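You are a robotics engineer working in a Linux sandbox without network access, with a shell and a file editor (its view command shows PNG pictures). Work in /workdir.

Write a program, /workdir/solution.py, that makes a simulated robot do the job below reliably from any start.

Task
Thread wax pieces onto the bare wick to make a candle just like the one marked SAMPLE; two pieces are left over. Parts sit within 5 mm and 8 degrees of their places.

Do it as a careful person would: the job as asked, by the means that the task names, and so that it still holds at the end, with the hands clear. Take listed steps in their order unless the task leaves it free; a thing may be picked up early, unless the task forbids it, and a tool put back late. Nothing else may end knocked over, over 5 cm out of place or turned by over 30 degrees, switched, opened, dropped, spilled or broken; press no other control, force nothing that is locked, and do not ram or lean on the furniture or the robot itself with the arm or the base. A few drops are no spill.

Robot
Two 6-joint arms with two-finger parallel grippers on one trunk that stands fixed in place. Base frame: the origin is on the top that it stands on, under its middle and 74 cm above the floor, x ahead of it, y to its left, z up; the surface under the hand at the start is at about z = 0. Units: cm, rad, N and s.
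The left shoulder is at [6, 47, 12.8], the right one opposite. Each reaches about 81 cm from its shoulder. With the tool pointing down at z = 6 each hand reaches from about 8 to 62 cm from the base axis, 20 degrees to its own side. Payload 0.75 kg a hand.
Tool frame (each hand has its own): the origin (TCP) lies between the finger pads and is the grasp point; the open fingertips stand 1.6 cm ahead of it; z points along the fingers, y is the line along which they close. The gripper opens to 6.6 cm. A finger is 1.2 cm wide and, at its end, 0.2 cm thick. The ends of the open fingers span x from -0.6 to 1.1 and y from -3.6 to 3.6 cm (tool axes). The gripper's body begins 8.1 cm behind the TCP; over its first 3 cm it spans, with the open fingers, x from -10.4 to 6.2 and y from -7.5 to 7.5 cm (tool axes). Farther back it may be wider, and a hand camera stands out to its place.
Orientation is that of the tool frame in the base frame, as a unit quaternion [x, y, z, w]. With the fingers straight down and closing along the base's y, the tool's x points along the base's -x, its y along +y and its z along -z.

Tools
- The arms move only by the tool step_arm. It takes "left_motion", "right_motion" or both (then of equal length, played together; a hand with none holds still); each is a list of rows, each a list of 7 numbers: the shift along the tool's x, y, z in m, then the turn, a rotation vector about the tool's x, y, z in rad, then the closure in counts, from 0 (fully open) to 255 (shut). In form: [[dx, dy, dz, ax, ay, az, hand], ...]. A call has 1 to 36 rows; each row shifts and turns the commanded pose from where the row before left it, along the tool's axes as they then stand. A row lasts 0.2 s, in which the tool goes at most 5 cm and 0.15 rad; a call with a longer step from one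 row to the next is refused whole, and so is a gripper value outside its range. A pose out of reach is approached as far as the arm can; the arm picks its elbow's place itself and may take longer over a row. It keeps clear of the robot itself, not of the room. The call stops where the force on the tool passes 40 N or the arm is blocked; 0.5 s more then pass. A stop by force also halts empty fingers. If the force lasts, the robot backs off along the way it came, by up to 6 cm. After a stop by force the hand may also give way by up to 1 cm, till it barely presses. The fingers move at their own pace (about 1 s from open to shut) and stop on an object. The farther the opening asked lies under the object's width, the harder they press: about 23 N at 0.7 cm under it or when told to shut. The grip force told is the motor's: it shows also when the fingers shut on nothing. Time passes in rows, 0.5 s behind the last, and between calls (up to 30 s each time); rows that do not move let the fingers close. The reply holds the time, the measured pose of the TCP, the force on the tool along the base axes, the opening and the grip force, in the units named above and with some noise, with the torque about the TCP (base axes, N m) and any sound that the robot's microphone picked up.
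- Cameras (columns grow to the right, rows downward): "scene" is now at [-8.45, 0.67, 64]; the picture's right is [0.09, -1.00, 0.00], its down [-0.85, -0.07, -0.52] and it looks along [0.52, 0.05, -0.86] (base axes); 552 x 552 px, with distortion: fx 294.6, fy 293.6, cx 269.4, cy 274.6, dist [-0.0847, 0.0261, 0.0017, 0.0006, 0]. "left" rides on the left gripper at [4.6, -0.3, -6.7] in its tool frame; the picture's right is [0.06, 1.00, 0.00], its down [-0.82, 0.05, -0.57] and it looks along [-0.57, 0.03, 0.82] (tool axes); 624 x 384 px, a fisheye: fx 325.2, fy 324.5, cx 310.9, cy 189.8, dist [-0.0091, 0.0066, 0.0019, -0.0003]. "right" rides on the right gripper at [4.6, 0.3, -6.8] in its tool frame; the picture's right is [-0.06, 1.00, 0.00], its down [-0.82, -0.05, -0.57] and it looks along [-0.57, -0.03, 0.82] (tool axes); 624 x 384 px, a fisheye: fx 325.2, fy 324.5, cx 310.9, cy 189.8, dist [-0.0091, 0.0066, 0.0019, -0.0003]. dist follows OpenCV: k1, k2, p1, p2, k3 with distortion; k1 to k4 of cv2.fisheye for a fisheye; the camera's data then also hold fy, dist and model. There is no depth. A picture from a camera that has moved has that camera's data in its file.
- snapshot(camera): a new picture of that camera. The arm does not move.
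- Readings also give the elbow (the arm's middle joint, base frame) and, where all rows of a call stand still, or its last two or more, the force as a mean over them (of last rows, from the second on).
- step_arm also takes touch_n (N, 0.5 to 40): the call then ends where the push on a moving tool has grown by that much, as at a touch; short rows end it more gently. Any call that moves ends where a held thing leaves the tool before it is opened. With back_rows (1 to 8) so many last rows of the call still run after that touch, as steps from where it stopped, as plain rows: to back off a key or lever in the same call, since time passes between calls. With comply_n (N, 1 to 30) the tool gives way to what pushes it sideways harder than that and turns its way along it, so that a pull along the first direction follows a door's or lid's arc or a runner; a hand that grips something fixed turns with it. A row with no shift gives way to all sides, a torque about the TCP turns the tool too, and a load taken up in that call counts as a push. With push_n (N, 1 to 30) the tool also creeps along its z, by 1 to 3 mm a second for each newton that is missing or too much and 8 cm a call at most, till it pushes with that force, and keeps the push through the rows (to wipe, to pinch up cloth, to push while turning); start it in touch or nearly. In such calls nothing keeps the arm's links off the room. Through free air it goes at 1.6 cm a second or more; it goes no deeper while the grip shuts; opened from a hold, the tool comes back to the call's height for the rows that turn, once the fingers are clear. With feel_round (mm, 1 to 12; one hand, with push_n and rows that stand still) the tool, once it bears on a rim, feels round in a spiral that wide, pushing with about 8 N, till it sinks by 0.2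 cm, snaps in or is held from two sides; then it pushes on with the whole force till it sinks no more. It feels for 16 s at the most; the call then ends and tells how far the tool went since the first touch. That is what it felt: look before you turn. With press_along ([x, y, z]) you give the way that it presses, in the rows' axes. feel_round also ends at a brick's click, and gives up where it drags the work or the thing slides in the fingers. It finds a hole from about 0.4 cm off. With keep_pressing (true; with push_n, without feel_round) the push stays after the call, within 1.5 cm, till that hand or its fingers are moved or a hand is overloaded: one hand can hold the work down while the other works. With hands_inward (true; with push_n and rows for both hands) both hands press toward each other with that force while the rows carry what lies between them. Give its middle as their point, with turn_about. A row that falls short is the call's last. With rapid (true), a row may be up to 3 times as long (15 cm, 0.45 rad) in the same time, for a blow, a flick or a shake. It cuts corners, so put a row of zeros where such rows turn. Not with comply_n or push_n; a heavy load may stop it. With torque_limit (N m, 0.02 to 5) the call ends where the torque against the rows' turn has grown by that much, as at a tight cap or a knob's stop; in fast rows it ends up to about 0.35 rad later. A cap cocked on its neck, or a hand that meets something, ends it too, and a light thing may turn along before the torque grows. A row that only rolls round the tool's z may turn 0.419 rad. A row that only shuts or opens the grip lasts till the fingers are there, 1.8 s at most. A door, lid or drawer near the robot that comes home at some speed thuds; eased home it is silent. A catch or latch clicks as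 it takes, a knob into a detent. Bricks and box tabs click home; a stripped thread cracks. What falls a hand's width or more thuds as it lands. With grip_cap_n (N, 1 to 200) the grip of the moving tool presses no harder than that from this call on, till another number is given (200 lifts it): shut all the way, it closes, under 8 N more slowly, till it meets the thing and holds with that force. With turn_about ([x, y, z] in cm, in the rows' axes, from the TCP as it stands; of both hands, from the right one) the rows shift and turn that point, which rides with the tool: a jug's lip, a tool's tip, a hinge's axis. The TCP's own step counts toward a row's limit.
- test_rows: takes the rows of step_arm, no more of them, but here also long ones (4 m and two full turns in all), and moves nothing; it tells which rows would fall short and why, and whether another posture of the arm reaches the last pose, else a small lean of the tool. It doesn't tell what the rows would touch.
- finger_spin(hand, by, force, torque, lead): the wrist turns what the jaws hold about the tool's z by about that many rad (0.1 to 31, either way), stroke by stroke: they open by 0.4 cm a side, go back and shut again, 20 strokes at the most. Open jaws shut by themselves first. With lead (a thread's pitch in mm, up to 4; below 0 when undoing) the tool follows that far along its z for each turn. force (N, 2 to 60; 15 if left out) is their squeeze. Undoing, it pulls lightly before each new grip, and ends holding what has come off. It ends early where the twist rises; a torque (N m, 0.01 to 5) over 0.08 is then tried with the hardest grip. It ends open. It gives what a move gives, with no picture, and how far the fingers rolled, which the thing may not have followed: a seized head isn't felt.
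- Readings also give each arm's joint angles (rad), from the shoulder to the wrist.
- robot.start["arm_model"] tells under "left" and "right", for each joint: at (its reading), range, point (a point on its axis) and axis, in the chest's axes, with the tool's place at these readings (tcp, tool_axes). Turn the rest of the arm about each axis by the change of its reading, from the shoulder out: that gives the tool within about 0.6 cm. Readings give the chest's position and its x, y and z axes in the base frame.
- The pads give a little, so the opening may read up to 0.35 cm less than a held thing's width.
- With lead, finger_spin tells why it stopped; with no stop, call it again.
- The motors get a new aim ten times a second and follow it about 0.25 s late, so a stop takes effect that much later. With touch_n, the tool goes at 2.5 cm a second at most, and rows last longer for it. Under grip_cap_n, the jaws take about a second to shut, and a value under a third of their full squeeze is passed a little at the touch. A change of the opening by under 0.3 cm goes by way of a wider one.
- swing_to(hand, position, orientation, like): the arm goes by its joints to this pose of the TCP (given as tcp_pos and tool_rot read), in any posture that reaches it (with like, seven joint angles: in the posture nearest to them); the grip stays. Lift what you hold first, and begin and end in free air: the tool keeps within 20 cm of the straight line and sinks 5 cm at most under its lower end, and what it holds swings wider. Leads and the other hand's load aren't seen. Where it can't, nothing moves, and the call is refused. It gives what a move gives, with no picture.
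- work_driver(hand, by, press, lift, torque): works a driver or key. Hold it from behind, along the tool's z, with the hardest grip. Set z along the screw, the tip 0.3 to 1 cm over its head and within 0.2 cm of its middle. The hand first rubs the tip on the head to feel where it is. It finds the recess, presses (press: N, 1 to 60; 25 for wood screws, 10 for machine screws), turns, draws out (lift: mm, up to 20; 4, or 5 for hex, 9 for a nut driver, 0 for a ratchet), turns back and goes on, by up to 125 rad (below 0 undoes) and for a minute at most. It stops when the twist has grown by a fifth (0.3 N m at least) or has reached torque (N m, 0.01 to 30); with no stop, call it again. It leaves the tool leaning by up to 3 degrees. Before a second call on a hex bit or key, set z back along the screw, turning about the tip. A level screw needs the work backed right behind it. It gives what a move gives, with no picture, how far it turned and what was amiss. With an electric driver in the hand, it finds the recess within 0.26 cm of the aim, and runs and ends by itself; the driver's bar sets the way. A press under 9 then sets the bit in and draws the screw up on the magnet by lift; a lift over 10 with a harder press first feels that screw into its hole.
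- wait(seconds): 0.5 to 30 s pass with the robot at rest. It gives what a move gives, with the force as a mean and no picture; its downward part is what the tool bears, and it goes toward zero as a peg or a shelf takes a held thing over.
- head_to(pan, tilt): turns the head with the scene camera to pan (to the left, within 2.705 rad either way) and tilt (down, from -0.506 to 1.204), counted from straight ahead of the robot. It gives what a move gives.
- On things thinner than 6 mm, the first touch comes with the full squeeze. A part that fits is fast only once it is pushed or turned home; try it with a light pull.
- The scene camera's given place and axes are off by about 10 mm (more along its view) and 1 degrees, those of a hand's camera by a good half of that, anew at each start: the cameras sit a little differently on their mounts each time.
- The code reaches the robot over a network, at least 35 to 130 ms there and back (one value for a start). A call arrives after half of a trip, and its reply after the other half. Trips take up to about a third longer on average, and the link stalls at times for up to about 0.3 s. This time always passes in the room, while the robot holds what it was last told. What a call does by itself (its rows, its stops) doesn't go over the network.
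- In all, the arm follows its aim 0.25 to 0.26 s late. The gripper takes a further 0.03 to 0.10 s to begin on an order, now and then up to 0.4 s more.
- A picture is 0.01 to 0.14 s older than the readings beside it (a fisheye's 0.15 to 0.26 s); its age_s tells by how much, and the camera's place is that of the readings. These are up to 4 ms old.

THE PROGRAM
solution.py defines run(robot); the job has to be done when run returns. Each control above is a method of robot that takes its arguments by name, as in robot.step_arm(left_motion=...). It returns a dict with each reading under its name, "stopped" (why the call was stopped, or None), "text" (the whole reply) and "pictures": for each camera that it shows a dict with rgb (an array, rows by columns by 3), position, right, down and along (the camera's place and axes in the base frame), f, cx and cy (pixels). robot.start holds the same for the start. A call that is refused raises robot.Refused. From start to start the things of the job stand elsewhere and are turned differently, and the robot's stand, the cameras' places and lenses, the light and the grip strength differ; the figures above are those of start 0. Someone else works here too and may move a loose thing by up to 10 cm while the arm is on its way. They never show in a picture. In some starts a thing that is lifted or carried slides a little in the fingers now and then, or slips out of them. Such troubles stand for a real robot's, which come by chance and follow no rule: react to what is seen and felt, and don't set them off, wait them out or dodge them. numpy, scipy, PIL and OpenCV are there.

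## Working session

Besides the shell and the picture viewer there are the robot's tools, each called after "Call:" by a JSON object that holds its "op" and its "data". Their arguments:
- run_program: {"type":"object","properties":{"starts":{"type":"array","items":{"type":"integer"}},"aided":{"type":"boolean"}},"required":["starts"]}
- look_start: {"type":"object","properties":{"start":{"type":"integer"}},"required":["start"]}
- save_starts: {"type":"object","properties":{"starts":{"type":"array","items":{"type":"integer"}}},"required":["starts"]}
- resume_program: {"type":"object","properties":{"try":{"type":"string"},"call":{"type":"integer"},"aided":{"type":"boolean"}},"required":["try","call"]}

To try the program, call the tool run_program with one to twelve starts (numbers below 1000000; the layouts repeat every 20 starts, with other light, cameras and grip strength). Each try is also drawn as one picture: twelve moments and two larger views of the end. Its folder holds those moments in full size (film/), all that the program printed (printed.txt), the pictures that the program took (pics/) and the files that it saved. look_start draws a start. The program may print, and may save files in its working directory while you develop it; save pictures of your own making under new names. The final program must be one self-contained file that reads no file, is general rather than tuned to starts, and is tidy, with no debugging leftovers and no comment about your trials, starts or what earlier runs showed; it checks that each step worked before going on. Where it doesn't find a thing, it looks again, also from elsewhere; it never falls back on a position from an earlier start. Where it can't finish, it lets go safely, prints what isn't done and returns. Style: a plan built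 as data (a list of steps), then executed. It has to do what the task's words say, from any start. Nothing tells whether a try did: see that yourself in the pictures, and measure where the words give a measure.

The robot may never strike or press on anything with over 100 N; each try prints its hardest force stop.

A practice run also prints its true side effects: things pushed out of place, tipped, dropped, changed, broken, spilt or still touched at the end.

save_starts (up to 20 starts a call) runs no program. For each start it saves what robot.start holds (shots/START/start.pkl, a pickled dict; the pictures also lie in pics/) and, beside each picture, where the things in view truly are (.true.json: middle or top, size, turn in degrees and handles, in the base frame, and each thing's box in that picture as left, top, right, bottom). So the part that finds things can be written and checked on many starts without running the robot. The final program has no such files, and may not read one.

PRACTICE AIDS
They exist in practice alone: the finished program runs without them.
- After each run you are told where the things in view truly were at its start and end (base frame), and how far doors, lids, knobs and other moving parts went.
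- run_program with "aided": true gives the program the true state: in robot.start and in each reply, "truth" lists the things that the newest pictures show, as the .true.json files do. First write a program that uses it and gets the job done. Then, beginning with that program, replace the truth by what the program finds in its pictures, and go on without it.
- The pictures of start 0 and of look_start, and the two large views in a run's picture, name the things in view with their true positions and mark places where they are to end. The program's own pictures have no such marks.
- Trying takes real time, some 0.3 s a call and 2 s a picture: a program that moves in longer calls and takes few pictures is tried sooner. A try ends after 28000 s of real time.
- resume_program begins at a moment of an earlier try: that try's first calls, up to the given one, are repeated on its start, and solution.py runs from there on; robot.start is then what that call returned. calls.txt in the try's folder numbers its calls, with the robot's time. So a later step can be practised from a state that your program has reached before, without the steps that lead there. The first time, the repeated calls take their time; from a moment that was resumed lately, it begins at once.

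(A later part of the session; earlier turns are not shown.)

```bash
cd /workdir && cat src/35_candle.py src/40_arm.py
```

```text
# ------------------------------------------------------------------ the candle's parts

@dataclass(frozen=True)
class Piece:
    colour: str
    shape: Shape

    def __str__(self):
        return f"{self.colour} {self.shape.name}"


PIECES = [Piece(colour, shape) for shape, colours in (
    (DISC, "blue pink green white"), (SMALL_DISC, "orange"), (BEAD, "white yellow purple green"), (CONE, "red"))
    for colour in colours.split()]
WAX_COLOURS = sorted({piece.colour for piece in PIECES})
DISH_LEVEL = 1.25    # the middle of a dish's plate over the table
WICK_TOP = 17.0      # the wick's tip over that middle
BOARD_HEIGHT = 0.9
MOVED_AT_MOST = 12.0


def height_of(layers):
    """How far the top of a stack is over the middle of its dish."""
    return DISH.height / 2 + sum(piece.shape.height for piece in layers)


def ridges(picture, foot, axis, heights, offsets, hidden):
    """On a grid along and across an axis, how much a strand as thick as the wick stands out there."""
    side = unit(np.cross(axis, foot))
    step = offsets[1] - offsets[0]
    core, flank = int(round(0.12 / step)), int(round(0.28 / step))
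    wide = offsets[0] + step * np.arange(-flank, len(offsets) + flank)
    pixels = picture.pixel(foot + heights[:, None, None] * axis + wide[:, None] * side)
    strip = ndimage.gaussian_filter1d(picture.sample(picture.root, pixels), 1.2, axis=0)
    shade = unit(strip.mean(axis=1, keepdims=True))
    strip = strip - 0.6 * shade * np.sum(strip * shade, axis=2, keepdims=True)
    left, way = strip[:, :len(offsets)], strip[:, 2 * flank:] - strip[:, :len(offsets)]
    size = np.sum(way ** 2, axis=2) + 1e-3
    response = 0
    for k in range(flank - core, flank + core + 1):
        rest = strip[:, k:k + len(offsets)] - left
        part = np.clip(np.sum(rest * way, axis=2) / size, 0, 1)
        response = response + np.tanh(np.linalg.norm(rest - part[..., None] * way, axis=2) / 0.35) / (2 * core + 1)
    shown = picture.shows(pixels) & (picture.sample(hidden, pixels) == 0)
    return response * shown[:, :len(offsets)] * shown[:, 2 * flank:], side


def find_wick(picture, foot, axis, low, high, within, hidden, slant=0.08):
    """The wick between two heights over a guessed foot, in the camera's frame.

    Gives the normal of the plane through camera and wick, and how plainly the wick stands out."""
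    heights, offsets = np.arange(low, high, 0.1), np.arange(-within, within, 0.03)
    response, side = ridges(picture, foot, axis, heights, offsets, hidden.astype(np.float32))
    shown = (response > 0).mean(axis=1) > 0.7
    if shown.sum() < 8:
        return side, 0.0
    heights, response = heights[shown], response[shown]
    middle, rows = heights.mean(), np.arange(len(heights))[:, None]
    slopes = np.linspace(-slant, slant, 41)
    sums = np.array([ndimage.map_coordinates(
        response, np.broadcast_arrays(rows, np.arange(len(offsets)) + slope * (heights[:, None] - middle) / 0.03),
        order=1).mean(axis=0) for slope in slopes])
    merit = sums - 0.02 * (slopes[:, None] / slant) ** 2 - 0.05 * (offsets / within) ** 2
    best_slope, best = np.unravel_index(np.argmax(merit), merit.shape)
    near = np.abs(offsets - offsets[best]) < 0.2
    weight = np.maximum(sums[best_slope] - 0.6 * sums[best_slope, best], 0) * near + 1e-9 * near
    point = foot + middle * axis + side * (weight @ offsets / weight.sum())
    normal = unit(np.cross(axis + slopes[best_slope] * side, point))
    return normal, float(sums[best_slope, best] - np.median(sums[best_slope]))


def wick_axis(picture, foot, axis, low):
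    """The way from a dish's middle to its wick's tip, and how plainly the wick stands out."""
    nothing = np.zeros(picture.light.shape, np.float32)
    normal, plain = find_wick(picture, foot, axis, low, WICK_TOP - 0.8, 1.6, nothing)
    start, axis = foot - normal * (normal @ foot), unit(axis - normal * (normal @ axis))
    heights = np.arange(max(low, WICK_TOP - 4), WICK_TOP + 2, 0.04)
    response = ridges(picture, start, axis, heights, np.arange(-0.06, 0.07, 0.03), nothing)[0].max(axis=1)
    total = np.cumsum(response - 0.65)
    ray = unit(start + (heights[np.argmax(total - np.minimum.accumulate(total))] - 0.15) * axis)
    tip = ray * (ray @ foot - np.sqrt(max(WICK_TOP ** 2 - np.sum(np.cross(ray, foot) ** 2), 0)))
    return unit(tip - foot), plain


def stack_line(picture, foot, axis):
    """The foot and axis near a guess along which the most bands of wax colours are centred."""
    side = unit(np.cross(axis, foot))
    heights, offsets = np.arange(0, WICK_TOP, 0.2), np.arange(-7, 7.01, 0.1)
    pixels = picture.pixel(foot + heights[:, None, None] * axis + offsets[:, None] * side)
    across = np.abs(np.arange(-3.4, 3.41, 0.1))
    kernel = (across < 2.3) / np.sum(across < 2.3) - (across > 2.4) / np.sum(across > 2.4)
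    bands = np.array([cv2.filter2D(picture.sample(picture.likeness(colour), pixels), -1, np.tile(kernel / 5, (5, 1)))
                      for colour in WAX_COLOURS if colour != "white"])
    rows, columns = np.arange(len(heights))[:, None], np.flatnonzero(np.abs(offsets) < 3.5)
    slopes = np.linspace(-0.08, 0.08, 17)
    merit = np.array([bands[:, rows, columns + np.round(slope * heights[:, None] / 0.1).astype(int)].max(axis=1).sum(axis=0)
                      for slope in slopes]) - 20 * slopes[:, None] ** 2
    slope, column = np.unravel_index(np.argmax(ndimage.gaussian_filter(merit, 1)), merit.shape)
    return foot + offsets[columns[column]] * side, unit(axis + slopes[slope] * side)


def band_profile(picture, piece, foot, axis, heights):
    """For a piece standing at each height: how much its front has its colour, and how well its borders fit."""
    side = unit(np.cross(axis, foot))
    front = np.cross(axis, side)
    shape, like = piece.shape, picture.likeness(piece.colour)
    levels = [z + shape.height / 2 for r, z in shape.rings if r == shape.radius]
    levels, arc, flanks = np.linspace(min(levels), max(levels), 5), np.linspace(-60, 60, 9), [-90, 90]

    def mean_at(radius, degrees, rises):
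        angles = np.radians(degrees)
        ring = radius * (np.outer(np.cos(angles), front) + np.outer(np.sin(angles), side))
        points = foot + (heights[:, None] + rises)[..., None, None] * axis + ring
        return picture.sample(like, picture.pixel(points)).mean(axis=(1, 2))

    wide = mean_at(shape.radius - 0.25, flanks, levels) - mean_at(shape.radius + 0.25, flanks, levels)
    below = mean_at(shape.radius, arc, levels[0] - np.array([0.3, 0.5]))
    return mean_at(shape.radius, arc, levels), np.maximum(wide, 0) / 2 + (1 - below) / 2


def read_stack(picture, foot, axis):
    """The pieces on a dish from the bottom up, and how well the worst of them shows."""
    foot, axis = stack_line(picture, foot, axis)
    step = 0.1
    heights = np.arange(-3, WICK_TOP + 3, step)
    best = (0.0, [], 0.0)
    for farther in np.arange(-3, 3.1, 0.75):
        place = foot + farther * unit(foot - axis * (foot @ axis))
        profiles = {piece: band_profile(picture, piece, place, axis, heights) for piece in PIECES}
        stacks = {level: (-0.01 * (height - height_of([])) ** 2, [], 1.0) for level, height in enumerate(heights[:70])}
        for level in range(len(heights)):
            if level not in stacks:
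                continue
            total, layers, worst = stacks[level]
            for piece in (piece for piece in PIECES if piece not in layers):
                front, borders = (profile[level] for profile in profiles[piece])
                gain = front * (borders if piece.colour == "white" else 0.5 + borders) - 0.5
                for slip in (-1, 0, 1):
                    top = level + int(round(piece.shape.height / step)) + slip
                    stack = (total + gain - 0.08 * abs(slip), layers + [piece], min(worst, front))
                    if stack[0] > stacks.get(top, (-np.inf,))[0]:
                        stacks[top] = stack
        best = max(best, *stacks.values(), key=lambda stack: stack[0])
    return best[1], float(best[2])


# ------------------------------------------------------------------ the table in the scene camera

TABLE = np.mgrid[-14:62:0.4, -52:52:0.4]


def places_on_table(picture, like, shape, count):
    """Where on the table, best first, a patch of that likeness has the thing's size."""
    height = shape.height / 2 + BOARD_HEIGHT / 2
    grid = np.stack([*TABLE, np.full(TABLE.shape[1:], height)], axis=-1)
    local = picture.to_camera(grid)
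    pixels = picture.pixel(local)
    shown = picture.shows(pixels) & (local[..., 2] > 0.5 * np.linalg.norm(local, axis=-1))
    radii = 0.4 * np.hypot(*np.mgrid[-20:21, -20:21])
    core, ring = radii < shape.radius - 0.1, np.abs(radii - shape.radius - 1.1) < 0.6
    match = cv2.filter2D(picture.sample(like, pixels) * shown, -1, core / core.sum() - 0.8 * ring / ring.sum())
    places = []
    for _ in range(count):
        best = np.unravel_index(np.argmax(match), match.shape)
        if match[best] < 0.25:
            break
        places.append(grid[best])
        match[np.linalg.norm(grid - grid[best], axis=-1) < 1.5 * shape.radius] = 0
    return places


def hidden_by_candle(picture, foot, height):
    """The pixels that a dish and a stack so high on it cover."""
    up = UP @ picture.rot
    dish = silhouette(picture, Shape("dish", mirrored((DISH.radius + 0.3, 0.6))), Sighting(picture.to_camera(foot), up))
    stack = Shape("stack", mirrored((3.6, height / 2)))
    return dish | silhouette(picture, stack, Sighting(picture.to_camera(foot + height / 2 * UP), up))


def fit_on_table(picture, like, shape, place, axis_doubt):
    """The middle of a thing near a place on the table, and how well its outline and size fit there."""
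    fit = fit_outline(picture, like, shape, Sighting(picture.to_camera(place), UP @ picture.rot), axis_doubt, reaches=(4, 3, 2, 2))
    centre = picture.on_level(picture.pixel(fit.centre), place[2])
    size = np.log(np.linalg.norm(picture.to_camera(centre)) / np.linalg.norm(fit.centre))
    return centre, fit.score * np.exp(-0.5 * (size / 0.15) ** 2)


def lit(picture):
    return soft((picture.light - 0.65 * np.percentile(picture.light, 70)) / 15)


def find_dishes(picture, layers, old_sample, old_dish):
    """The middles of the sample's dish and of the one with these layers on it; None for one that is not seen."""
    white = picture.likeness("white") * lit(picture)
    stacked = np.maximum(white, picture.likeness(*(colour for colour in WAX_COLOURS if colour != "white")))
    dishes = []
    for place in places_on_table(picture, np.maximum(white, picture.likeness("blue")), DISH, 6):
        centre, score = fit_on_table(picture, stacked if layers else white, DISH, np.r_[place[:2], DISH_LEVEL], 0.02)
        column = Sighting(picture.to_camera(centre + 8 * UP), UP @ picture.rot)
        column = silhouette(picture, Shape("candle", mirrored((2.0, 7))), column)
        shares = [picture.likeness(colour)[column].sum() / (column.sum() + 1) for colour in WAX_COLOURS if colour != "white"]
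        dishes.append((centre, score, np.minimum(shares, 0.04).sum() / 0.04))

    def near(dish, old):
        return old is None or np.linalg.norm(dish[0] - old) < MOVED_AT_MOST

    sample = max((dish for dish in dishes if dish[2] > 3.5 and near(dish, old_sample)), key=lambda dish: dish[2], default=[None])
    dish = max((dish for dish in dishes if dish is not sample and dish[1] > 0.3 and near(dish, old_dish)),
               key=lambda dish: dish[1], default=[None])
    return sample[0], dish[0]


def find_pieces(picture, pieces, hidden):
    """The middles of these loose pieces, leaving out those that are not seen."""
    found = {}
    for colour in WAX_COLOURS:
        alike = [piece for piece in pieces if piece.colour == colour]
        if not alike:
            continue
        like = picture.likeness(colour) * ~hidden * (lit(picture) if colour == "white" else 1)
        places = places_on_table(picture, like, alike[0].shape, 4 + len(alike))
        fits = [[fit_on_table(picture, like, piece.shape, place, 0.15) for place in places] + 2 * [(None, 0.12)]
                for piece in alike]
        choice = max(permutations(range(len(places) + 2), len(alike)),
                     key=lambda choice: np.prod([fit[k][1] for fit, k in zip(fits, choice)]))
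        found.update({piece: fit[k][0] for piece, fit, k in zip(alike, fits, choice) if k < len(places)})
    return found


# ------------------------------------------------------------------ the arms

JOINTS = [0, 1, 3, 4, 5, 6]
# The hand as spheres (x, y, z, radius) in the tool frame, fingers first.
FINGER_SPHERES = [(x, s * y, z, r) for s in (1, -1) for x, y, z, r in (
    (0.4, 3.5, 1.0, 0.6), (0.2, 3.8, -0.5, 1.0), (0.1, 4.2, -2.3, 1.6),
    (1.5, 4.4, -4.8, 1.5), (-1.5, 4.4, -4.8, 1.5), (0.0, 4.4, -6.8, 2.2))]
HAND_SPHERES = np.array(FINGER_SPHERES + [(0.3, y, -9.3, 2.7) for y in (-5.5, -2.7, 0, 2.7, 5.5)] + [
    (5.3, 0, -8.2, 1.3), (-2.6, 0, -8.6, 0.9), (-8.5, 0, -12, 3.2), (-5, 0, -12, 2), (0, 0, -12.5, 3.6), (0, 0, -16.5, 3.8)])
LINK_RADIUS = 4.2
OPEN_WIDTH = 6.6
FRICTION = np.array([0.008, 0.012, 0.009, 0.005, 0.005, 0.009])    # how far each joint trails its command
RUN_UP = 1.5


class Trouble(Exception):
    """A step did not work; the message says what was seen."""


class Arm:
    """One arm: its kinematics, its last command and its last readings."""

    def __init__(self, robot, side):
        self.robot, self.side = robot, side
        model = robot.start["arm_model"][side]
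        chest = np.array(robot.start["chest position"], float)
        axes = orthonormal(robot.start["chest axes"])
        self.at = np.array(model["at"])[JOINTS]
        self.limits = np.array(model["range"])[JOINTS]
        self.points = np.array(model["point"])[JOINTS] @ axes.T + chest
        self.axes = unit(np.array(model["axis"])[JOINTS] @ axes.T)
        self.tcp_at = axes @ model["tcp"] + chest
        self.rot_at = axes @ orthonormal(model["tool_axes"])
        self.shoulder = self.points[1]
        self.grip = 0
        self.lag = self.way = None
        self.read(robot.start)
        self.aim_at_reading()

    def read(self, reply):
        x, y, z, w = reply[self.side + "_tool_rot"]
        sine = max(np.linalg.norm([x, y, z]), 1e-12)
        self.pos = np.array(reply[self.side + "_tcp_pos"], float)
        self.rot = turn(np.array([x, y, z]) / sine * 2 * np.arctan2(sine, w))
        self.q = np.array(reply[self.side + "_joint angles"], float)[JOINTS]
        self.width = reply[self.side + "_width"]

    def aim_at_reading(self):
        self.aim_pos, self.aim_rot, self.aim_q = self.pos.copy(), self.rot.copy(), self.q.copy()

    def forward(self, q):
        """The TCP, the tool's axes, and each joint's point and axis at these angles."""
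        rot, shift, points, axes = np.eye(3), np.zeros(3), [], []
        for point, axis, angle in zip(self.points, self.axes, q - self.at):
            point, axis = rot @ point + shift, rot @ axis
            step = turn(axis * angle)
            rot, shift = step @ rot, step @ (shift - point) + point
            points.append(point)
            axes.append(axis)
        return rot @ self.tcp_at + shift, rot @ self.rot_at, np.array(points), np.array(axes)

    def heading_to(self, point):
        return float(np.arctan2(point[1] - self.shoulder[1], point[0] - self.shoulder[0]))

    def solve(self, pos, rot, seed=None):
        """Joint angles for a pose, or None where the arm does not reach it."""
        if seed is None:
            sign = self.axes[0][2]
            waist = self.at[0] + sign * (self.heading_to(pos) - self.heading_to(self.points[4]))
            seed = np.array([waist, 0.1, 1.7, 0.0, 1.2, 0.0])
            _, level, _, axes = self.forward(seed)
            wanted = turn_between(rot[:, 2], level[:, 2]) @ rot[:, 0]
            seed[5] = np.arctan2(np.cross(level[:, 0], wanted) @ axes[5], level[:, 0] @ wanted)
        q = np.array(seed, float)
        for _ in range(40):
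            tcp, now, points, axes = self.forward(q)
            error = np.r_[pos - tcp, rotvec_of(rot @ now.T)]
            if np.abs(error).max() < 1e-5:
                q[5] = (q[5] + np.pi) % (2 * np.pi) - np.pi
                inside = (q > self.limits[:, 0] + 0.04) & (q < self.limits[:, 1] - 0.04)
                return q if inside.all() and q[4] > 0.15 and q[2] > 0.3 else None
            step = np.linalg.lstsq(np.vstack([np.cross(axes, tcp - points).T, axes.T]), error, rcond=None)[0]
            q += step * min(1.0, 0.4 / np.abs(step).max())
        return None

    def spheres(self, q):
        """The hand, the forearm and the upper arm as spheres in the base frame."""
        tcp, rot, points, _ = self.forward(q)
        links = np.vstack([np.linspace(points[4], points[2], 8), np.linspace(points[2], points[1], 7)[1:5]])
        return np.vstack([np.column_stack([HAND_SPHERES[:, :3] @ rot.T + tcp, HAND_SPHERES[:, 3]]),
                          np.column_stack([links, np.full(len(links), LINK_RADIUS)])])

    def joint_line(self, q0, q1, step=3.6):
        """Joint angles from q0 to q1, each within one row of the one before."""
        poses = [self.forward(q)[:2] for q in np.linspace(q0, q1, 7)]
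        rows = max(max(np.linalg.norm(b[0] - a[0]) / step, np.linalg.norm(rotvec_of(b[1] @ a[1].T)) / 0.12)
                   for a, b in zip(poses, poses[1:]))
        return list(np.linspace(q0, q1, int(np.ceil(6 * rows)) + 2)[1:])

    def straight(self, q0, pos, rot, step):
        """Joint angles that take the TCP from q0 straight to a pose, or None."""
        start, start_rot = self.forward(q0)[:2]
        swing = rotvec_of(rot @ start_rot.T)
        count = int(np.ceil(max(np.linalg.norm(pos - start) / step, np.linalg.norm(swing) / 0.1, 1e-3)))
        path = [q0]
        for part in np.linspace(0, 1, count + 1)[1:]:
            q = self.solve(start + part * (pos - start), turn(part * swing) @ start_rot, path[-1])
            if q is None or np.abs(q - path[-1]).max() > 0.6:
                return None
            path.append(q)
        return path[1:]

    def rows(self, path):
        pos, rot, rows = self.aim_pos, self.aim_rot, []
        for q in path:
            next_pos, next_rot = self.forward(q)[:2]
            rows.append([float(v) for v in (*rot.T @ (next_pos - pos) / 100, *rotvec_of(rot.T @ next_rot), self.grip)])
            pos, rot = next_pos, next_rot
        return rows

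    def would_reach(self, path):
        return "fall short" not in self.robot.test_rows(**{self.side + "_motion": self.rows(path)})["text"]

    def send(self, path, **options):
        """One call through these joint angles; gives why it fell short, or None."""
        reply = self.robot.step_arm(**{self.side + "_motion": self.rows(path)}, **options)
        self.read(reply)
        self.aim_q = path[-1]
        self.aim_pos, self.aim_rot = self.forward(self.aim_q)[:2]
        reason = reply["stopped"] or ("out of reach" if "out of reach" in reply["text"] else None)
        if reason is None and (np.linalg.norm(self.pos - self.aim_pos) > 3 or np.abs(self.q - self.aim_q).max() > 0.15):
            reason = "held back"
        if reason:
            self.aim_at_reading()
        return reason

    def follow(self, path, **options):
        """Moves through these joint angles and comes to rest at the last."""
        path = list(path) + [path[-1]]
        for first in range(0, len(path), 36):
            reason = self.send(path[first:first + 36], **options)
            if reason:
                raise Trouble(f"the {self.side} arm fell short ({reason})")

    def go_straight(self, pos, rot, step=2.0, **options):
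        path = self.straight(self.aim_q, pos, rot, step)
        if path is None:
            raise Trouble(f"the {self.side} arm does not reach that far")
        self.follow(path, **options)

    def slide(self, shift, step=2.0, **options):
        """Shifts the commanded pose, so that the hand keeps its lag."""
        self.go_straight(self.aim_pos + shift, self.aim_rot, step, **options)

    def come_down_to(self, pos, rot, within, tries=4):
        """Brings the readings to a pose, each joint arriving the way it will go on downward.

        Friction then holds every joint back by the same amount each time, so that the lag can be allowed for."""
        goal = self.solve(pos, rot, self.aim_q)
        above, below = (self.solve(pos + way * RUN_UP * UP, rot, goal) for way in (1, -1))
        if goal is None or above is None or below is None:
            raise Trouble(f"the {self.side} arm does not reach that far")
        if self.lag is None:
            self.way = np.where(below - goal < 0.002, -1, 1)
            self.lag = self.way * FRICTION
        back = -self.way * np.maximum(np.abs(above - goal), 2.8 * FRICTION)
        for attempt in range(tries):
            aim = goal + self.lag
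            self.follow(self.joint_line(self.aim_q, aim + back, 2.5) + [aim + part * back for part in (1, 0.6, 0.3, 0.1, 0)])
            miss = np.linalg.norm(self.forward(self.q)[0] - pos)
            self.lag = self.lag + (0.7 if miss < 0.25 else 1) * (goal - self.q)
            note("  come down", attempt, self.forward(self.q)[0] - pos, "lag", (self.lag * 1000).round(), self.way)  # DEV
            if miss < within:
                break

    def stand(self):
        self.send([self.aim_q])

    def set_width(self, width):
        self.grip = int(round(255 * (1 - width / OPEN_WIDTH)))
        self.stand()

    def holds(self, shape, within=0.6):
        return abs(self.width + 0.15 - 2 * shape.radius) < within


class Hand(Arm):
    """An arm with the camera that rides on it."""

    def __init__(self, robot, side):
        super().__init__(robot, side)
        picture = Picture(robot.start["pictures"][side])
        self.cast = picture.cast
        self.given_mount = self.rot_at.T @ picture.rot, self.rot_at.T @ (picture.pos - self.tcp_at)
        self.mount = fit_mount(picture, *self.given_mount)
        self.up = UP    # how the true upright looks to this hand at the wick

    def look(self):
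        """A new picture, placed by the mount as the fingers show it; notes the tool's pose at that time."""
        picture = Picture(self.robot.snapshot(camera=self.side)["pictures"][self.side], self.cast)
        if self.grip == 0 and self.width > OPEN_WIDTH - 0.1 and self.mount[2] < 0.9:
            self.mount = max(self.mount, fit_mount(picture, *self.given_mount), key=lambda mount: mount[2])
        self.rot = picture.rot @ self.given_mount[0].T
        self.pos = picture.pos - self.rot @ self.given_mount[1]
        picture.rot, picture.pos = self.rot @ self.mount[0], self.pos + self.rot @ self.mount[1]
        return picture

    def to_tool(self, sighting):
        """The middle and the axis, in the tool frame, of a thing that this camera saw."""
        return self.mount[0] @ sighting.centre + self.mount[1], self.mount[0] @ sighting.axis

    def from_tool(self, centre, axis):
        return Sighting((centre - self.mount[1]) @ self.mount[0], axis @ self.mount[0])


def gaps(spheres, cylinders):
    """For each sphere, how far it is from the nearest upright cylinder (x, y, radius, top)."""
    cylinders = np.asarray(cylinders, float)
    aside = np.linalg.norm(spheres[:, None, :2] - cylinders[:, :2], axis=2) - cylinders[:, 2]
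    above = spheres[:, None, 2] - cylinders[:, 3]
    outside = np.hypot(np.maximum(aside, 0), np.maximum(above, 0))
    return (outside + np.minimum(np.maximum(aside, above), 0)).min(axis=1) - spheres[:, 3]


def gap_between(a, b):
    return float((np.linalg.norm(a[:, None, :3] - b[:, :3], axis=2) - a[:, None, 3] - b[:, 3]).min())
```

```bash
cd /workdir && sed -n 1,330p src/50_job.py
```

```text
# ------------------------------------------------------------------ the job

LEAN = np.radians(28)    # the fingers lean forward, so that the wick passes in front of the gripper's body
TRAVEL_HEIGHT = 26.0
WATCH_GAP = 3.0          # so far over the wick, a held piece leaves its tip in view
LONGEST_SLIDE = 6.0      # how far a piece may be left to slide down the wick by itself
HOVER = 2.8              # from the grasp up to where the open fingers clear the piece
# How far over a piece's underside the fingertips' lowest corner is set.
TIP_RISE = {"disc": 0.2, "small disc": 0.2, "bead": 0.45, "cone": 0.12}
# The trunk: its foot as upright cylinders (x, y, radius, top), its mast as spheres.
FOOT = [(0, 0, 5.4, 5), (0, 0, 4.8, 7.5), (0, 0, 3.9, 13)]
MAST = np.linspace([0, 0, 13, 2.6], [-12, 0, 60, 3.0], 20)


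def forward_of(heading):
    return np.array([np.cos(heading), np.sin(heading), 0.0])


def board_round(picture, centre):
    """For every tenth degree round a piece, how much of a board shows where a fingertip would come down."""
    ways = np.array([forward_of(angle) for angle in np.radians(np.arange(0, 360, 10))])
    points = centre + np.array([3.2, 3.7, 4.2])[:, None, None] * ways
    return picture.sample(picture.likeness("board"), picture.pixel(picture.to_camera(points))).max(axis=0)


@dataclass
class Spot:
    """What is known of a loose piece."""
    centre: np.ndarray
    axis: np.ndarray
    board: np.ndarray


@dataclass(frozen=True)
class Grasp:
    """A way to take a piece."""
    piece: Piece
    hand: Hand
    heading: float
    lean: float

    def pose(self, spot, back=0.0, up=0.0):
        """The fingertips on both sides of the piece, just over its underside; or so far back and up from there."""
        shape, level, forward = self.piece.shape, turn_between(UP, spot.axis), forward_of(self.heading)
        rot = level @ tool_down(self.heading, self.lean)
        corner = spot.centre + level @ ((TIP_RISE[shape.name] - shape.height / 2) * UP - 0.15 * forward)
        return corner - rot @ [0.9, 0, 1.6] - back * forward + up * UP, rot

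    def look_pose(self, spot, up):
        """A pose over the grasp from which the hand's camera has the piece in the middle of its view."""
        return self.pose(spot, up * np.tan(self.lean + np.radians(15)) - 1, up)


@dataclass
class Offset:
    """How a held piece stands to the wick, in the base frame."""
    aside: np.ndarray    # from the wick to the mouth of the hole
    gap: float           # from the wick's tip up to the piece's underside
    sure: bool           # whether both cameras saw the wick


class Workshop:
    """The robot at its table: what it knows, and the steps it can take."""

    def __init__(self, robot):
        self.robot = robot
        self.hands = [Hand(robot, side) for side in ("left", "right")]
        self.scene_cast = Picture(robot.start["pictures"]["scene"]).cast
        self.scene_error = np.zeros(3)
        self.head = robot.start["head pan, tilt"]
        self.dish = self.sample = None
        self.spots = {}
        self.wanted, self.layers = [], []
        self.grasp = self.origin = None
        self.held = None            # the held piece's middle and axis in the tool frame
        self.heading = None         # the holding hand's heading at the wick
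        self.tip = None             # the wick's tip by the holding hand's readings
        self.watched_tip = None     # and by those of the watching hand
        self.over_wick = False      # whether the piece was last known over the wick
        self.tried_grasps = []

    def other(self, hand):
        return self.hands[hand is self.hands[0]]

    # ---- keeping clear

    def tall_things(self):
        things = list(FOOT)
        if self.dish is not None:
            things += [(*self.dish[:2], 0.3, DISH_LEVEL + WICK_TOP), (*self.dish[:2], DISC.radius, DISH_LEVEL + height_of(self.layers)),
                       (*self.sample[:2], DISC.radius, DISH_LEVEL + WICK_TOP)]
        return things

    def low_things(self, but):
        things = [(*spot.centre[:2], piece.shape.radius, piece.shape.height + BOARD_HEIGHT)
                  for piece, spot in self.spots.items() if piece != but]
        things += [(*hand.shoulder[:2], 10.5, 3) for hand in self.hands]
        return things + [(*self.dish[:2], DISH.radius, DISH_LEVEL + height_of([])), (*self.sample[:2], DISH.radius + 1.5, 3)]

    def clearance(self, hand, path):
        """The least gap on a path to the tall things, the arms' bases and the other arm."""
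        other = self.other(hand)
        others, things = np.vstack([other.spheres(other.aim_q), MAST]), self.tall_things()
        bases = [(*arm.shoulder[:2], 8, 16) for arm in self.hands]
        return min(min(gaps(spheres, things).min(), gaps(spheres[:len(HAND_SPHERES)], bases).min(), gap_between(spheres, others))
                   for spheres in (hand.spheres(q) for q in path))

    def rest_pose(self, hand):
        pos = np.array([32, np.sign(hand.shoulder[1]) * 42, 28.0])
        return pos, tool_down(hand.heading_to(pos), LEAN)

    def route(self, hand, pos, rot, height, detour=()):
        """Straight up to a height, across by the joints, and straight down to a pose; or None."""
        start, goal = hand.aim_pos, hand.solve(pos, rot)
        above = None if goal is None else hand.solve(np.r_[pos[:2], max(pos[2], height)], rot, goal)
        path = hand.straight(hand.aim_q, np.r_[start[:2], max(start[2], height)], hand.aim_rot, 3.0)
        down = None if above is None else hand.straight(above, pos, rot, 3.0)
        if path is None or down is None:
            return None
        for q in (*detour, above):
            path += hand.joint_line(path[-1], q)
        return path + down

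    def travel(self, hand, pos, rot):
        """Takes a hand to a pose by the first way that keeps well clear, or else by the clearest."""
        rest = [hand.solve(*self.rest_pose(hand))]
        ways = []
        for height, detour in ((TRAVEL_HEIGHT, ()), (21, ()), (32, ()), (TRAVEL_HEIGHT, rest), (21, rest)):
            path = self.route(hand, pos, rot, height, detour)
            if path is not None:
                ways.append((self.clearance(hand, path), path))
                if ways[-1][0] > min(3.5, self.clearance(hand, [path[0], path[-1]]) - 0.3):
                    break
        gap, path = max(ways, key=lambda way: way[0], default=(-1, None))
        note("  travel", hand.side, pos, "gap", gap, len(ways))  # DEV
        if path is None or gap < min(0.3, self.clearance(hand, [hand.aim_q]) - 0.3):
            raise Trouble(f"the {hand.side} arm has no clear way")
        hand.follow(path)

    def rest(self):
        for hand in sorted(self.hands, key=lambda hand: self.grasp is not None and hand is self.grasp.hand):
            pos, rot = self.rest_pose(hand)
            if np.linalg.norm(hand.aim_pos - pos) > 1:
                self.travel(hand, pos, rot)

    # ---- looking

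    def scene_picture(self):
        picture = Picture(self.robot.snapshot(camera="scene")["pictures"]["scene"], self.scene_cast)
        picture.pos -= self.scene_error
        return picture

    def loose_pieces(self, picture):
        """The loose pieces in a picture, and the pixels that the two candles hide."""
        hidden = (hidden_by_candle(picture, self.sample, WICK_TOP)
                  | hidden_by_candle(picture, self.dish, height_of(self.layers) + BEAD.height))
        found = find_pieces(picture, [piece for piece in PIECES if piece not in self.layers], hidden)
        return {piece: Spot(centre, UP, board_round(picture, centre)) for piece, centre in found.items()}, hidden

    def survey(self):
        """With the arms out of the way, finds the dishes and the loose pieces in the scene camera."""
        self.rest()
        picture = self.scene_picture()
        sample, dish = find_dishes(picture, self.layers, self.sample, self.dish)
        note("dishes", sample, dish)  # DEV
        if self.dish is None and (sample is None or dish is None):
            raise Trouble("the sample and the bare wick's dish are not both in view")
        self.sample, self.dish = (new if old is None or new is not None and np.linalg.norm(new - old) > 1.5 else old
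                                  for old, new in ((self.sample, sample), (self.dish, dish)))
        spots, hidden = self.loose_pieces(picture)
        for piece, spot in self.spots.items():
            if picture.sample(ndimage.maximum_filter(hidden, 9).astype(float), picture.pixel(picture.to_camera([spot.centre])))[0]:
                spots[piece] = spot
        self.spots = spots
        note("survey", [f"{p} {s.centre[:2].round()}" for p, s in self.spots.items()])  # DEV

    def post_of(self, point, heading):
        """The pose from which a hand's camera sees a place on the table and a wick standing there."""
        return np.r_[point[:2], 29] - 15 * forward_of(heading), tool_down(heading, np.radians(18))

    def sight_wick(self, hand, within):
        """Gives the dish's middle as a hand sees it, and notes how the wick's upright looks to that hand."""
        picture = hand.look()
        like = picture.likeness("white", *(piece.colour for piece in self.layers))
        dish = sight(picture, like, DISH, Sighting(picture.to_camera(self.dish), hand.up @ picture.rot), within, 0.05)
        if dish.score < 0.35:
            note("  dish", dish.support, dish.fill)  # DEV
            raise Trouble("the wick's dish is not where it was")
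        axis, plain = wick_axis(picture, dish.centre, hand.up @ picture.rot, height_of(self.layers) + 0.3)
        note("  dish", dish.support, dish.fill, picture.to_base(dish.centre), picture.rot @ axis, "wick", plain)  # DEV
        if plain < 0.3 or degrees_between(picture.rot @ axis, UP) > 9:
            raise Trouble("no upright wick shows on the dish")
        hand.up = picture.rot @ axis
        return picture.to_base(dish.centre)

    def find_wick_dish(self):
        """Both hands look at the dish from near, which also tells how far off the scene camera is."""
        places = []
        for hand in self.hands:
            self.travel(hand, *self.post_of(self.dish, hand.heading_to(self.dish)))
            places.append(self.sight_wick(hand, 7))
        error = (self.dish - np.mean(places, axis=0)) * [1, 1, 0]
        self.scene_error += error
        self.dish, self.sample, self.spots = self.dish - error, self.sample - error, {}

    def read_candle(self, foot):
        """Reads a candle's pieces from several sides, until two views agree."""
        views = []
        for hand in self.hands:
            for swing in np.radians([0, 20, -20, 40, -40]):
                heading = hand.heading_to(foot) + swing
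                pose = np.r_[foot[:2], 15.5] - 15.5 * forward_of(heading), tool_down(heading, np.radians(35))
                q = hand.solve(*pose)
                if q is not None:
                    cost = abs(swing) + np.linalg.norm(foot - hand.shoulder) / 20 - min(self.clearance(hand, [q]), 4)
                    views.append((cost, hand, pose))
        readings = []
        for _, hand, pose in sorted(views, key=lambda view: view[0])[:5]:
            if self.clearance(hand, [hand.solve(*pose)]) < 2:
                continue
            self.travel(hand, *pose)
            picture = hand.look()
            layers, plain = read_stack(picture, picture.to_camera(foot), UP @ picture.rot)
            note("  read", hand.side, [str(piece) for piece in layers], plain)  # DEV
            if plain > 0.35:
                if layers in readings:
                    return layers
                readings.append(layers)
        raise Trouble("no two views of the candle agree")

    def read_sample(self):
        self.rest()
        self.wanted = self.read_candle(self.sample)

    def other_views(self):
        """Pictures of the table with the head turned, and then from the hands."""
        for pan in (0.6, -0.6):
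            self.robot.head_to(pan=pan, tilt=self.head[1])
            picture = self.scene_picture()
            self.robot.head_to(pan=self.head[0], tilt=self.head[1])
            yield picture
        for hand in self.hands:
            side = np.sign(hand.shoulder[1])
            for point in (self.dish, self.sample, (8, side * 5), (50, side * 25), (40, side * 55), (0, side * 20)):
                pose = self.post_of(point, hand.heading_to(point))
                q = hand.solve(*pose)
                if q is not None and self.clearance(hand, [q]) > 2:
                    self.travel(hand, *pose)
                    yield hand.look()
            self.rest()

    def find(self, piece):
        """Finds a piece on the table, unless it has fallen onto the wick."""
        if self.held is None and self.over_wick:
            self.over_wick = False
            if self.read_candle(self.dish) == self.layers + [piece]:
                self.layers.append(piece)
                return
        self.survey()
        if self.held is not None or piece in self.spots:
            return
        for picture in self.other_views():
            spot = self.loose_pieces(picture)[0].get(piece)
            if spot is not None:
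                self.spots[piece] = spot
                self.rest()
                return
        raise Trouble(f"the {piece} is nowhere in view")

    # ---- picking

    def grasp_cost(self, grasp):
        """How awkward a grasp is; infinite where it cannot be done."""
        hand, spot = grasp.hand, self.spots[grasp.piece]
        poses = [grasp.pose(spot), grasp.pose(spot, 0, HOVER + RUN_UP), grasp.look_pose(spot, 4), grasp.look_pose(spot, 8),
                 grasp.pose(spot, 0, 21 - spot.centre[2])]
        path = []
        for pose in poses:
            path.append(hand.solve(*pose, path[-1] if path else None))
            if path[-1] is None:
                return np.inf
        tall = self.clearance(hand, path)
        if tall < 0.3:
            return np.inf
        low = min(gaps(hand.spheres(q)[:len(HAND_SPHERES)], self.low_things(grasp.piece)).min() for q in path[:3])
        swing = np.arccos(np.cos(grasp.heading - hand.heading_to(spot.centre)))
        sides = (int(round(np.degrees(grasp.heading) / 10)) + np.array([[8, 9, 10], [26, 27, 28]])) % 36
        sideways_slope = poses[0][1][2, 1]
        tried = sum((old.piece, old.hand) == (grasp.piece, hand) and np.cos(grasp.heading - old.heading) > 0.9
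                    for old in self.tried_grasps)
        return (swing + 4 * (grasp.lean - LEAN) + np.linalg.norm(spot.centre - hand.shoulder) / 25
                + max(4 - tall, 0) ** 2 / 3 + 3 * max(1 - low, 0) ** 2 + 1.5 * spot.board[sides].max(axis=1).sum()
                + 60 * max(abs(sideways_slope) - 0.06, 0) ** 2 + 10 * max(0.5 - path[0][4], 0) + 2 * tried)

    def robot_allows(self, grasp):
        """Whether the robot, which keeps clear of itself, would go all the way to a grasp and a little beyond."""
        hand, spot = grasp.hand, self.spots[grasp.piece]
        path = self.route(hand, *grasp.look_pose(spot, 8), 21)
        if path is None:
            return False
        path = path[-1::-3][::-1]
        for pose in (grasp.look_pose(spot, 4), grasp.pose(spot, 0, HOVER), grasp.pose(spot, 0, -0.8)):
            path.append(hand.solve(*pose, path[-1]))
            if path[-1] is None:
                return False
        return hand.would_reach(path)

    def choose_grasp(self, piece, present=None):
        """The easiest grasp; the present one is kept where it is nearly as good."""
        centre = self.spots[piece].centre
        costs = {grasp: self.grasp_cost(grasp) for grasp in (
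            Grasp(piece, hand, hand.heading_to(centre) + swing, LEAN + more) for hand in self.hands
            for swing in np.radians(np.arange(-135, 136, 15)) for more in np.radians([0, 9, 18]))}
        if present is not None:
            costs[present] = self.grasp_cost(present) - 1
        for grasp in sorted(costs, key=costs.get)[:30]:
            note("  grasp choice", grasp.hand.side, "cost", costs[grasp], "swing", np.degrees(grasp.heading - grasp.hand.heading_to(centre)), "lean", np.degrees(grasp.lean))  # DEV
            if costs[grasp] < np.inf and self.robot_allows(grasp):
                return grasp
        raise Trouble(f"no hand gets at the {piece}")

    def sight_piece(self, hand, piece, within):
        """Looks at a loose piece from near and notes where it is."""
        picture, spot = hand.look(), self.spots[piece]
        like = picture.likeness(piece.colour)
        guess = Sighting(picture.to_camera(spot.centre), spot.axis @ picture.rot)
        seen = sight(picture, like, piece.shape, guess, within, 0.3, tipped(UP @ picture.rot, 25, 5))
        centre = picture.to_base(seen.centre)
```

```bash
cd /workdir && sed -n 331,600p src/50_job.py; cat src/60_plan.py
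```

```text
        note("  piece", seen.support, seen.fill, seen.hole, centre, picture.rot @ seen.axis)  # DEV
        if seen.score < 0.35 or not -0.8 < centre[2] < 4.5:
            del self.spots[piece]
            raise Trouble(f"the {piece} is not where it was")
        spot.centre, spot.axis = centre, picture.rot @ seen.axis

    def reach_for(self, piece):
        """Brings the open fingers to both sides of a piece."""
        spot = self.spots[piece]
        self.grasp = grasp = self.choose_grasp(piece)
        self.travel(grasp.hand, *grasp.look_pose(spot, 8))
        self.sight_piece(grasp.hand, piece, 5)
        better = self.choose_grasp(piece, grasp)
        if better != grasp:
            if better.hand is not grasp.hand:
                self.rest()
            self.grasp = grasp = better
            self.travel(grasp.hand, *grasp.look_pose(spot, 8))
            self.sight_piece(grasp.hand, piece, 5)
        hand, forward = grasp.hand, forward_of(grasp.heading)
        hand.go_straight(*grasp.look_pose(spot, 4))
        self.sight_piece(hand, piece, 2.5)
        self.tried_grasps.append(grasp)
        hand.lag = None
        for _ in range(4):
            hand.come_down_to(*grasp.pose(spot, 0, HOVER), 0.2)
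            hand.slide((grasp.pose(spot)[0] - hand.pos)[2] * UP, 0.7)
            self.sight_piece(hand, piece, 1.5)
            miss = hand.pos - grasp.pose(spot)[0]
            note("  miss", miss @ forward, miss @ hand.rot[:, 1], miss[2])  # DEV
            if abs(miss @ forward) < 0.35 and abs(miss @ hand.rot[:, 1]) < 0.45 and -0.3 < miss[2] < 0.25:
                return
            hand.slide(HOVER * UP)
        raise Trouble(f"the fingers do not get round the {piece}")

    def sight_held(self, piece):
        """Looks at the piece in the fingers and notes how it sits there."""
        hand = self.grasp.hand
        picture = hand.look()
        guess = hand.from_tool(*self.held)
        seen = sight(picture, picture.likeness(piece.colour), piece.shape, guess, 1.5, 0.3, tipped(guess.axis, 25, 4))
        note("  held", seen.support, seen.fill, seen.hole, *hand.to_tool(seen), hand.width)  # DEV
        if seen.score < 0.25 or not hand.holds(piece.shape):
            raise Trouble(f"the {piece} is not between the fingers")
        self.held = hand.to_tool(seen)
        return picture, seen

    def take(self, piece):
        hand, self.origin = self.grasp.hand, self.spots.pop(piece)
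        self.held = (self.origin.centre - hand.pos) @ hand.rot * [1, 0, 1], self.origin.axis @ hand.rot
        hand.set_width(0)
        hand.slide(4 * UP, 1.0)
        self.sight_held(piece)

    def put_down(self):
        """Lays the held piece back where it came from, as level as the arm can hold it."""
        hand, (centre, axis) = self.grasp.hand, self.held
        start = self.grasp.pose(self.origin)[1]
        levelling = rotvec_of(turn_between(start @ axis, UP))
        for part in (1, 0.7, 0.4, 0):
            rot = turn(part * levelling) @ start
            rise = self.grasp.piece.shape.radius * np.linalg.norm((rot @ axis)[:2]) + 0.3
            pos = self.origin.centre + rise * UP - rot @ centre
            q = hand.solve(pos, rot)
            if q is not None and self.clearance(hand, [q]) > 0.5 and self.route(hand, pos, rot, 21) is not None:
                break
        self.travel(hand, pos + 3 * UP, rot)
        self.over_wick = False
        hand.slide((pos - hand.pos)[2] * UP, 0.7)
        self.open_hand()

    def open_hand(self):
        self.grasp.hand.set_width(OPEN_WIDTH)
        self.held = None

    def sits_well(self, piece):
        """Whether the hand can still thread the piece as it sits in the fingers."""
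        try:
            self.sight_held(piece)
            self.choose_heading(piece)
        except Trouble:
            return False
        return True

    def get_clear(self, piece):
        """Parks both arms; a piece that sits badly in the fingers is laid down, and empty fingers are opened."""
        if self.held is not None:
            self.grasp.hand.stand()
            if not self.grasp.hand.holds(piece.shape, 2.0):
                self.open_hand()
        self.rest()
        if self.held is not None and not self.sits_well(piece):
            self.put_down()
            self.rest()

    # ---- threading

    def level_pose(self, piece, mouth, heading):
        """The pose that holds the piece level with the lower mouth of its hole at that point."""
        centre, axis = self.held
        rot = tool_down(heading, LEAN)
        rot = turn_between(rot @ axis, self.grasp.hand.up) @ rot
        return mouth - rot @ (centre - axis * piece.shape.height / 2), rot

    def depth(self, piece):
        """How far down the wick the hand can take the piece: to the stack, or till the wick's tip nears the hand."""
        centre, axis = self.held
        lengths = np.arange(0, WICK_TOP - height_of(self.layers) - 0.25, 0.05)
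        tips = centre + (lengths[:, None] - piece.shape.height / 2) * axis
        body = HAND_SPHERES[len(FINGER_SPHERES):]
        near = (np.linalg.norm(tips[:, None] - body[:, :3], axis=2) - body[:, 3]).min(axis=1) < 0.2
        return lengths[np.argmax(near) if near.any() else -1]

    def choose_heading(self, piece):
        """The heading in which the arm most easily follows the piece down the wick."""
        hand, tip, depth = self.grasp.hand, self.dish + WICK_TOP * UP, self.depth(piece)
        headings = []
        for swing in np.radians([0, 20, -20, 40, -40]):
            heading = hand.heading_to(self.dish) + swing
            top = hand.solve(*self.level_pose(piece, tip + WATCH_GAP * UP, heading))
            path = None if top is None else hand.straight(top, *self.level_pose(piece, tip - (depth + 1) * UP, heading), 1.5)
            if path is not None:
                headings.append((abs(swing) + 4 * max(0.5 - min(q[4] for q in path), 0), heading))
        note("  heading", len(headings), "depth", depth, "fall", WICK_TOP - height_of(self.layers) - depth)  # DEV
        if not headings or WICK_TOP - height_of(self.layers) - depth > LONGEST_SLIDE:
            raise Trouble(f"the {piece} sits askew in the fingers")
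        return min(headings)[1]

    def choose_post(self, watcher):
        """Where the free hand watches from: across the holder's own line of sight, and clear of everything."""
        posts = []
        for swing in np.radians(np.arange(-60, 61, 10)):
            heading = watcher.heading_to(self.dish) + swing
            q = watcher.solve(*self.post_of(self.dish, heading))
            if q is not None:
                angle = np.arccos(np.cos(heading - self.heading))
                posts.append((abs(swing) + 6 * abs(angle - np.radians(130)) - min(self.clearance(watcher, [q]), 4), heading))
        return self.post_of(self.dish, min(posts)[1])

    def carry(self, piece):
        """Holds the piece level over the wick, with the other hand watching."""
        hand, watcher = self.grasp.hand, self.other(self.grasp.hand)
        self.heading, self.tip = self.choose_heading(piece), self.dish + WICK_TOP * UP
        self.travel(hand, *self.level_pose(piece, self.tip + WATCH_GAP * UP, self.heading))
        self.over_wick = True
        self.travel(watcher, *self.choose_post(watcher))

    def measure(self, piece):
        """The held piece's offset from the wick, each camera telling the part across its own view."""
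        hand, watcher, shape = self.grasp.hand, self.other(self.grasp.hand), piece.shape
        low, high = height_of(self.layers) + 0.3, WICK_TOP - 0.2
        own, held = self.sight_held(piece)
        mouth = own.to_base(held.centre - held.axis * shape.height / 2)
        own_normal, own_plain = find_wick(own, own.to_camera(self.tip - WICK_TOP * hand.up), hand.up @ own.rot,
                                          low, high, 2.2, silhouette(own, shape, held))
        own_normal = own.rot @ own_normal if own_plain > 0.35 else unit(np.cross(hand.up, self.tip - own.pos))
        tip = self.tip - own_normal * (own_normal @ (self.tip - own.pos))

        side = watcher.look()
        side_tip, side_up = side.to_camera(self.watched_tip), watcher.up @ side.rot
        guess = Sighting(side_tip + (own.to_base(held.centre) - tip) @ side.rot,
                         unit(side_up + (own.rot @ held.axis - hand.up) @ side.rot))
        across = unit(np.cross(guess.axis, guess.centre))
        bare = replace(shape, half=across * np.sign(side.rot @ across @ forward_of(self.heading)))
        seen = sight(side, side.likeness(piece.colour), bare, guess, 2.5, 0.01, depth_doubt=1.0)
        side_normal, side_plain = find_wick(side, side_tip - WICK_TOP * side_up, side_up, low, high, 0.6,
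                                            silhouette(side, shape, seen), 0.005)
        if side_plain < 0.25:
            side_normal = unit(np.cross(side_up, side_tip))
        side_mouth = seen.centre - seen.axis * shape.height / 2

        aside = np.linalg.solve([side.rot @ side_normal, own_normal, UP], [side_normal @ side_mouth, own_normal @ (mouth - own.pos), 0])
        rough, ray = side.rot @ (side_mouth - side_tip), side.rot @ side_mouth
        gap = rough[2] + ray[2] * (aside - rough)[:2] @ ray[:2] / (ray[:2] @ ray[:2])
        note("  measure", seen.support, seen.fill, seen.hole, "wick", side_plain, own_plain, "rough", rough, "aside", aside[:2], "gap", gap, "tilt", np.degrees(own_normal @ own.rot @ held.axis), "tip", mouth - aside - gap * UP)  # DEV
        if seen.score < 0.25:
            raise Trouble(f"the watching camera does not find the {piece}")
        self.tip = mouth - aside - gap * UP
        return Offset(aside, float(gap), own_plain > 0.35 and side_plain > 0.25)

    def align(self, piece):
        """Brings the hole from well over the wick to just over its tip."""
        hand, watcher = self.grasp.hand, self.other(self.grasp.hand)
        self.watched_tip = self.sight_wick(watcher, 4) + WICK_TOP * watcher.up
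        hand.lag, found = None, False
        for attempt in range(9):
            offset = self.measure(piece)
            found = found or offset.sure
            if attempt == 2 and not found:
                raise Trouble("the wick does not show under the piece")
            level = degrees_between(hand.rot @ self.held[1], hand.up) < 4
            if attempt and found and level and np.linalg.norm(offset.aside) < 0.13 + 0.01 * attempt and offset.gap < 1.0:
                return offset
            pos, rot = self.level_pose(piece, self.tip + 0.6 * UP, self.heading)
            if not (attempt and found):
                hand.come_down_to(pos + 1.3 * UP, rot, 0, 1)
            if found:
                hand.come_down_to(pos, rot, 0.1, 3)
        raise Trouble(f"the {piece} does not come to rest over the wick")

    def try_on(self, piece):
        """Lowers the piece a little at a time; gives its offset once the wick is in the hole, else None."""
        hand = self.grasp.hand
        offset = self.align(piece)
        axis = self.held[1]
        for aim, least in ((-0.35, 0.5), (-1.2, -0.45), (-1.3, -0.8)):
            hand.slide((aim - offset.gap) * UP, 0.4)
            offset = self.measure(piece)
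            note("  try on", aim, "gap", offset.gap, "turned", degrees_between(axis, self.held[1]))  # DEV
            if offset.gap > least or np.linalg.norm(offset.aside) > 0.5 or degrees_between(axis, self.held[1]) > 7:
                return None
            if offset.gap < -0.8:
                return offset
        return None

    def lower(self, piece, gap):
        """Takes a threaded piece down the wick; a touch ends that early."""
        hand = self.grasp.hand
        height = hand.pos[2]
        try:
            hand.slide(-max(self.depth(piece) + gap, 0) * UP, 1.0, touch_n=12)
        except Trouble as trouble:
            note("  lowering ended", trouble)  # DEV
            if hand.pos[2] > height:
                raise

    def thread(self, piece):
        """Sets the piece on the wick and lowers it to the stack."""
        hand = self.grasp.hand
        for _ in range(3):
            offset = self.try_on(piece)
            if offset is not None:
                return self.lower(piece, offset.gap)
            hand.slide((WATCH_GAP + 1.5) * UP)
            self.sight_held(piece)
            self.choose_heading(piece)
        raise Trouble(f"the wick does not enter the {piece}")

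    def let_go(self, piece):
        """Opens the fingers, lifts them off the wick and checks that the piece lies on the stack."""
        hand, watcher = self.grasp.hand, self.other(self.grasp.hand)
        self.open_hand()
        hand.slide((self.tip[2] + WATCH_GAP + 1.5 - hand.pos[2]) * UP, 2.5)
        picture = watcher.look()
        middle = self.watched_tip - (WICK_TOP - height_of(self.layers) - piece.shape.height / 2) * watcher.up
        guess = Sighting(picture.to_camera(middle), watcher.up @ picture.rot)
        seen = sight(picture, picture.likeness(piece.colour), replace(piece.shape, holed=False), guess, 2, 0.05, depth_doubt=0.03)
        note("  top", seen.support, seen.fill, picture.rot @ (seen.centre - guess.centre))  # DEV
        if seen.score < 0.3 or np.linalg.norm(seen.centre - guess.centre) > 1.0:
            raise Trouble(f"the {piece} does not show on top of the stack")
        self.layers.append(piece)
        self.over_wick = False

    def check_candle(self):
        self.rest()
        layers = self.read_candle(self.dish)
        if layers != self.wanted:
            raise Trouble("the candle reads " + ", ".join(map(str, layers)))


# ------------------------------------------------------------------ the plan

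MOST_SETBACKS = 8    # for one piece


@dataclass(frozen=True)
class Step:
    """One of the workshop's actions, for one piece or for the job as a whole."""
    action: str
    piece: Piece = None
    needs_empty_hand: bool = False

    def is_due(self, shop):
        return self.piece not in shop.layers and not (self.needs_empty_hand and shop.held is not None)

    def do(self, shop):
        getattr(shop, self.action)(*([self.piece] if self.piece else []))


OPENING = [Step("survey"), Step("find_wick_dish"), Step("read_sample")]
CLOSING = [Step("check_candle"), Step("rest")]


def plan_for(pieces):
    return [step for piece in pieces for step in (
        Step("get_clear", piece),
        Step("find", piece),
        Step("reach_for", piece, needs_empty_hand=True),
        Step("take", piece, needs_empty_hand=True),
        Step("carry", piece),
        Step("thread", piece),
        Step("let_go", piece),
    )] + CLOSING


def execute(shop, plan):
    """Does the steps in order. After a setback, the steps for that piece begin anew. Tells whether all were done."""
    at, setbacks = 0, []
    while at < len(plan):
        step = plan[at]
        try:
            if step.is_due(shop):
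                note("==", step.action, step.piece)  # DEV
                step.do(shop)
            at += 1
        except (Trouble, shop.robot.Refused) as trouble:
            print(f"{step.action}: {trouble}")
            note("TROUBLE", step.action, trouble)  # DEV
            setbacks.append(step.piece)
            if setbacks.count(step.piece) >= MOST_SETBACKS:
                return False
            at = [other.piece for other in plan].index(step.piece)
    return True


def give_up(shop):
    """Lays down what is held, parks the arms and says what is left undone."""
    for action in ([shop.put_down] if shop.held is not None else []) + [shop.rest]:
        try:
            action()
        except (Trouble, shop.robot.Refused) as trouble:
            print(trouble)
    missing = [str(piece) for piece in shop.wanted if piece not in shop.layers]
    if not shop.wanted:
        print("Not done: the sample could not be read, so nothing is threaded.")
    elif missing:
        print("Not done: still to be threaded are the " + ", the ".join(missing) + ".")
    else:
        print("Not done: the finished candle could not be confirmed to match the sample.")


def run(robot):
    shop = Workshop(robot)
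    if execute(shop, OPENING) and execute(shop, plan_for(shop.wanted)):
        print("The candle matches the sample.")
    else:
        give_up(shop)
```

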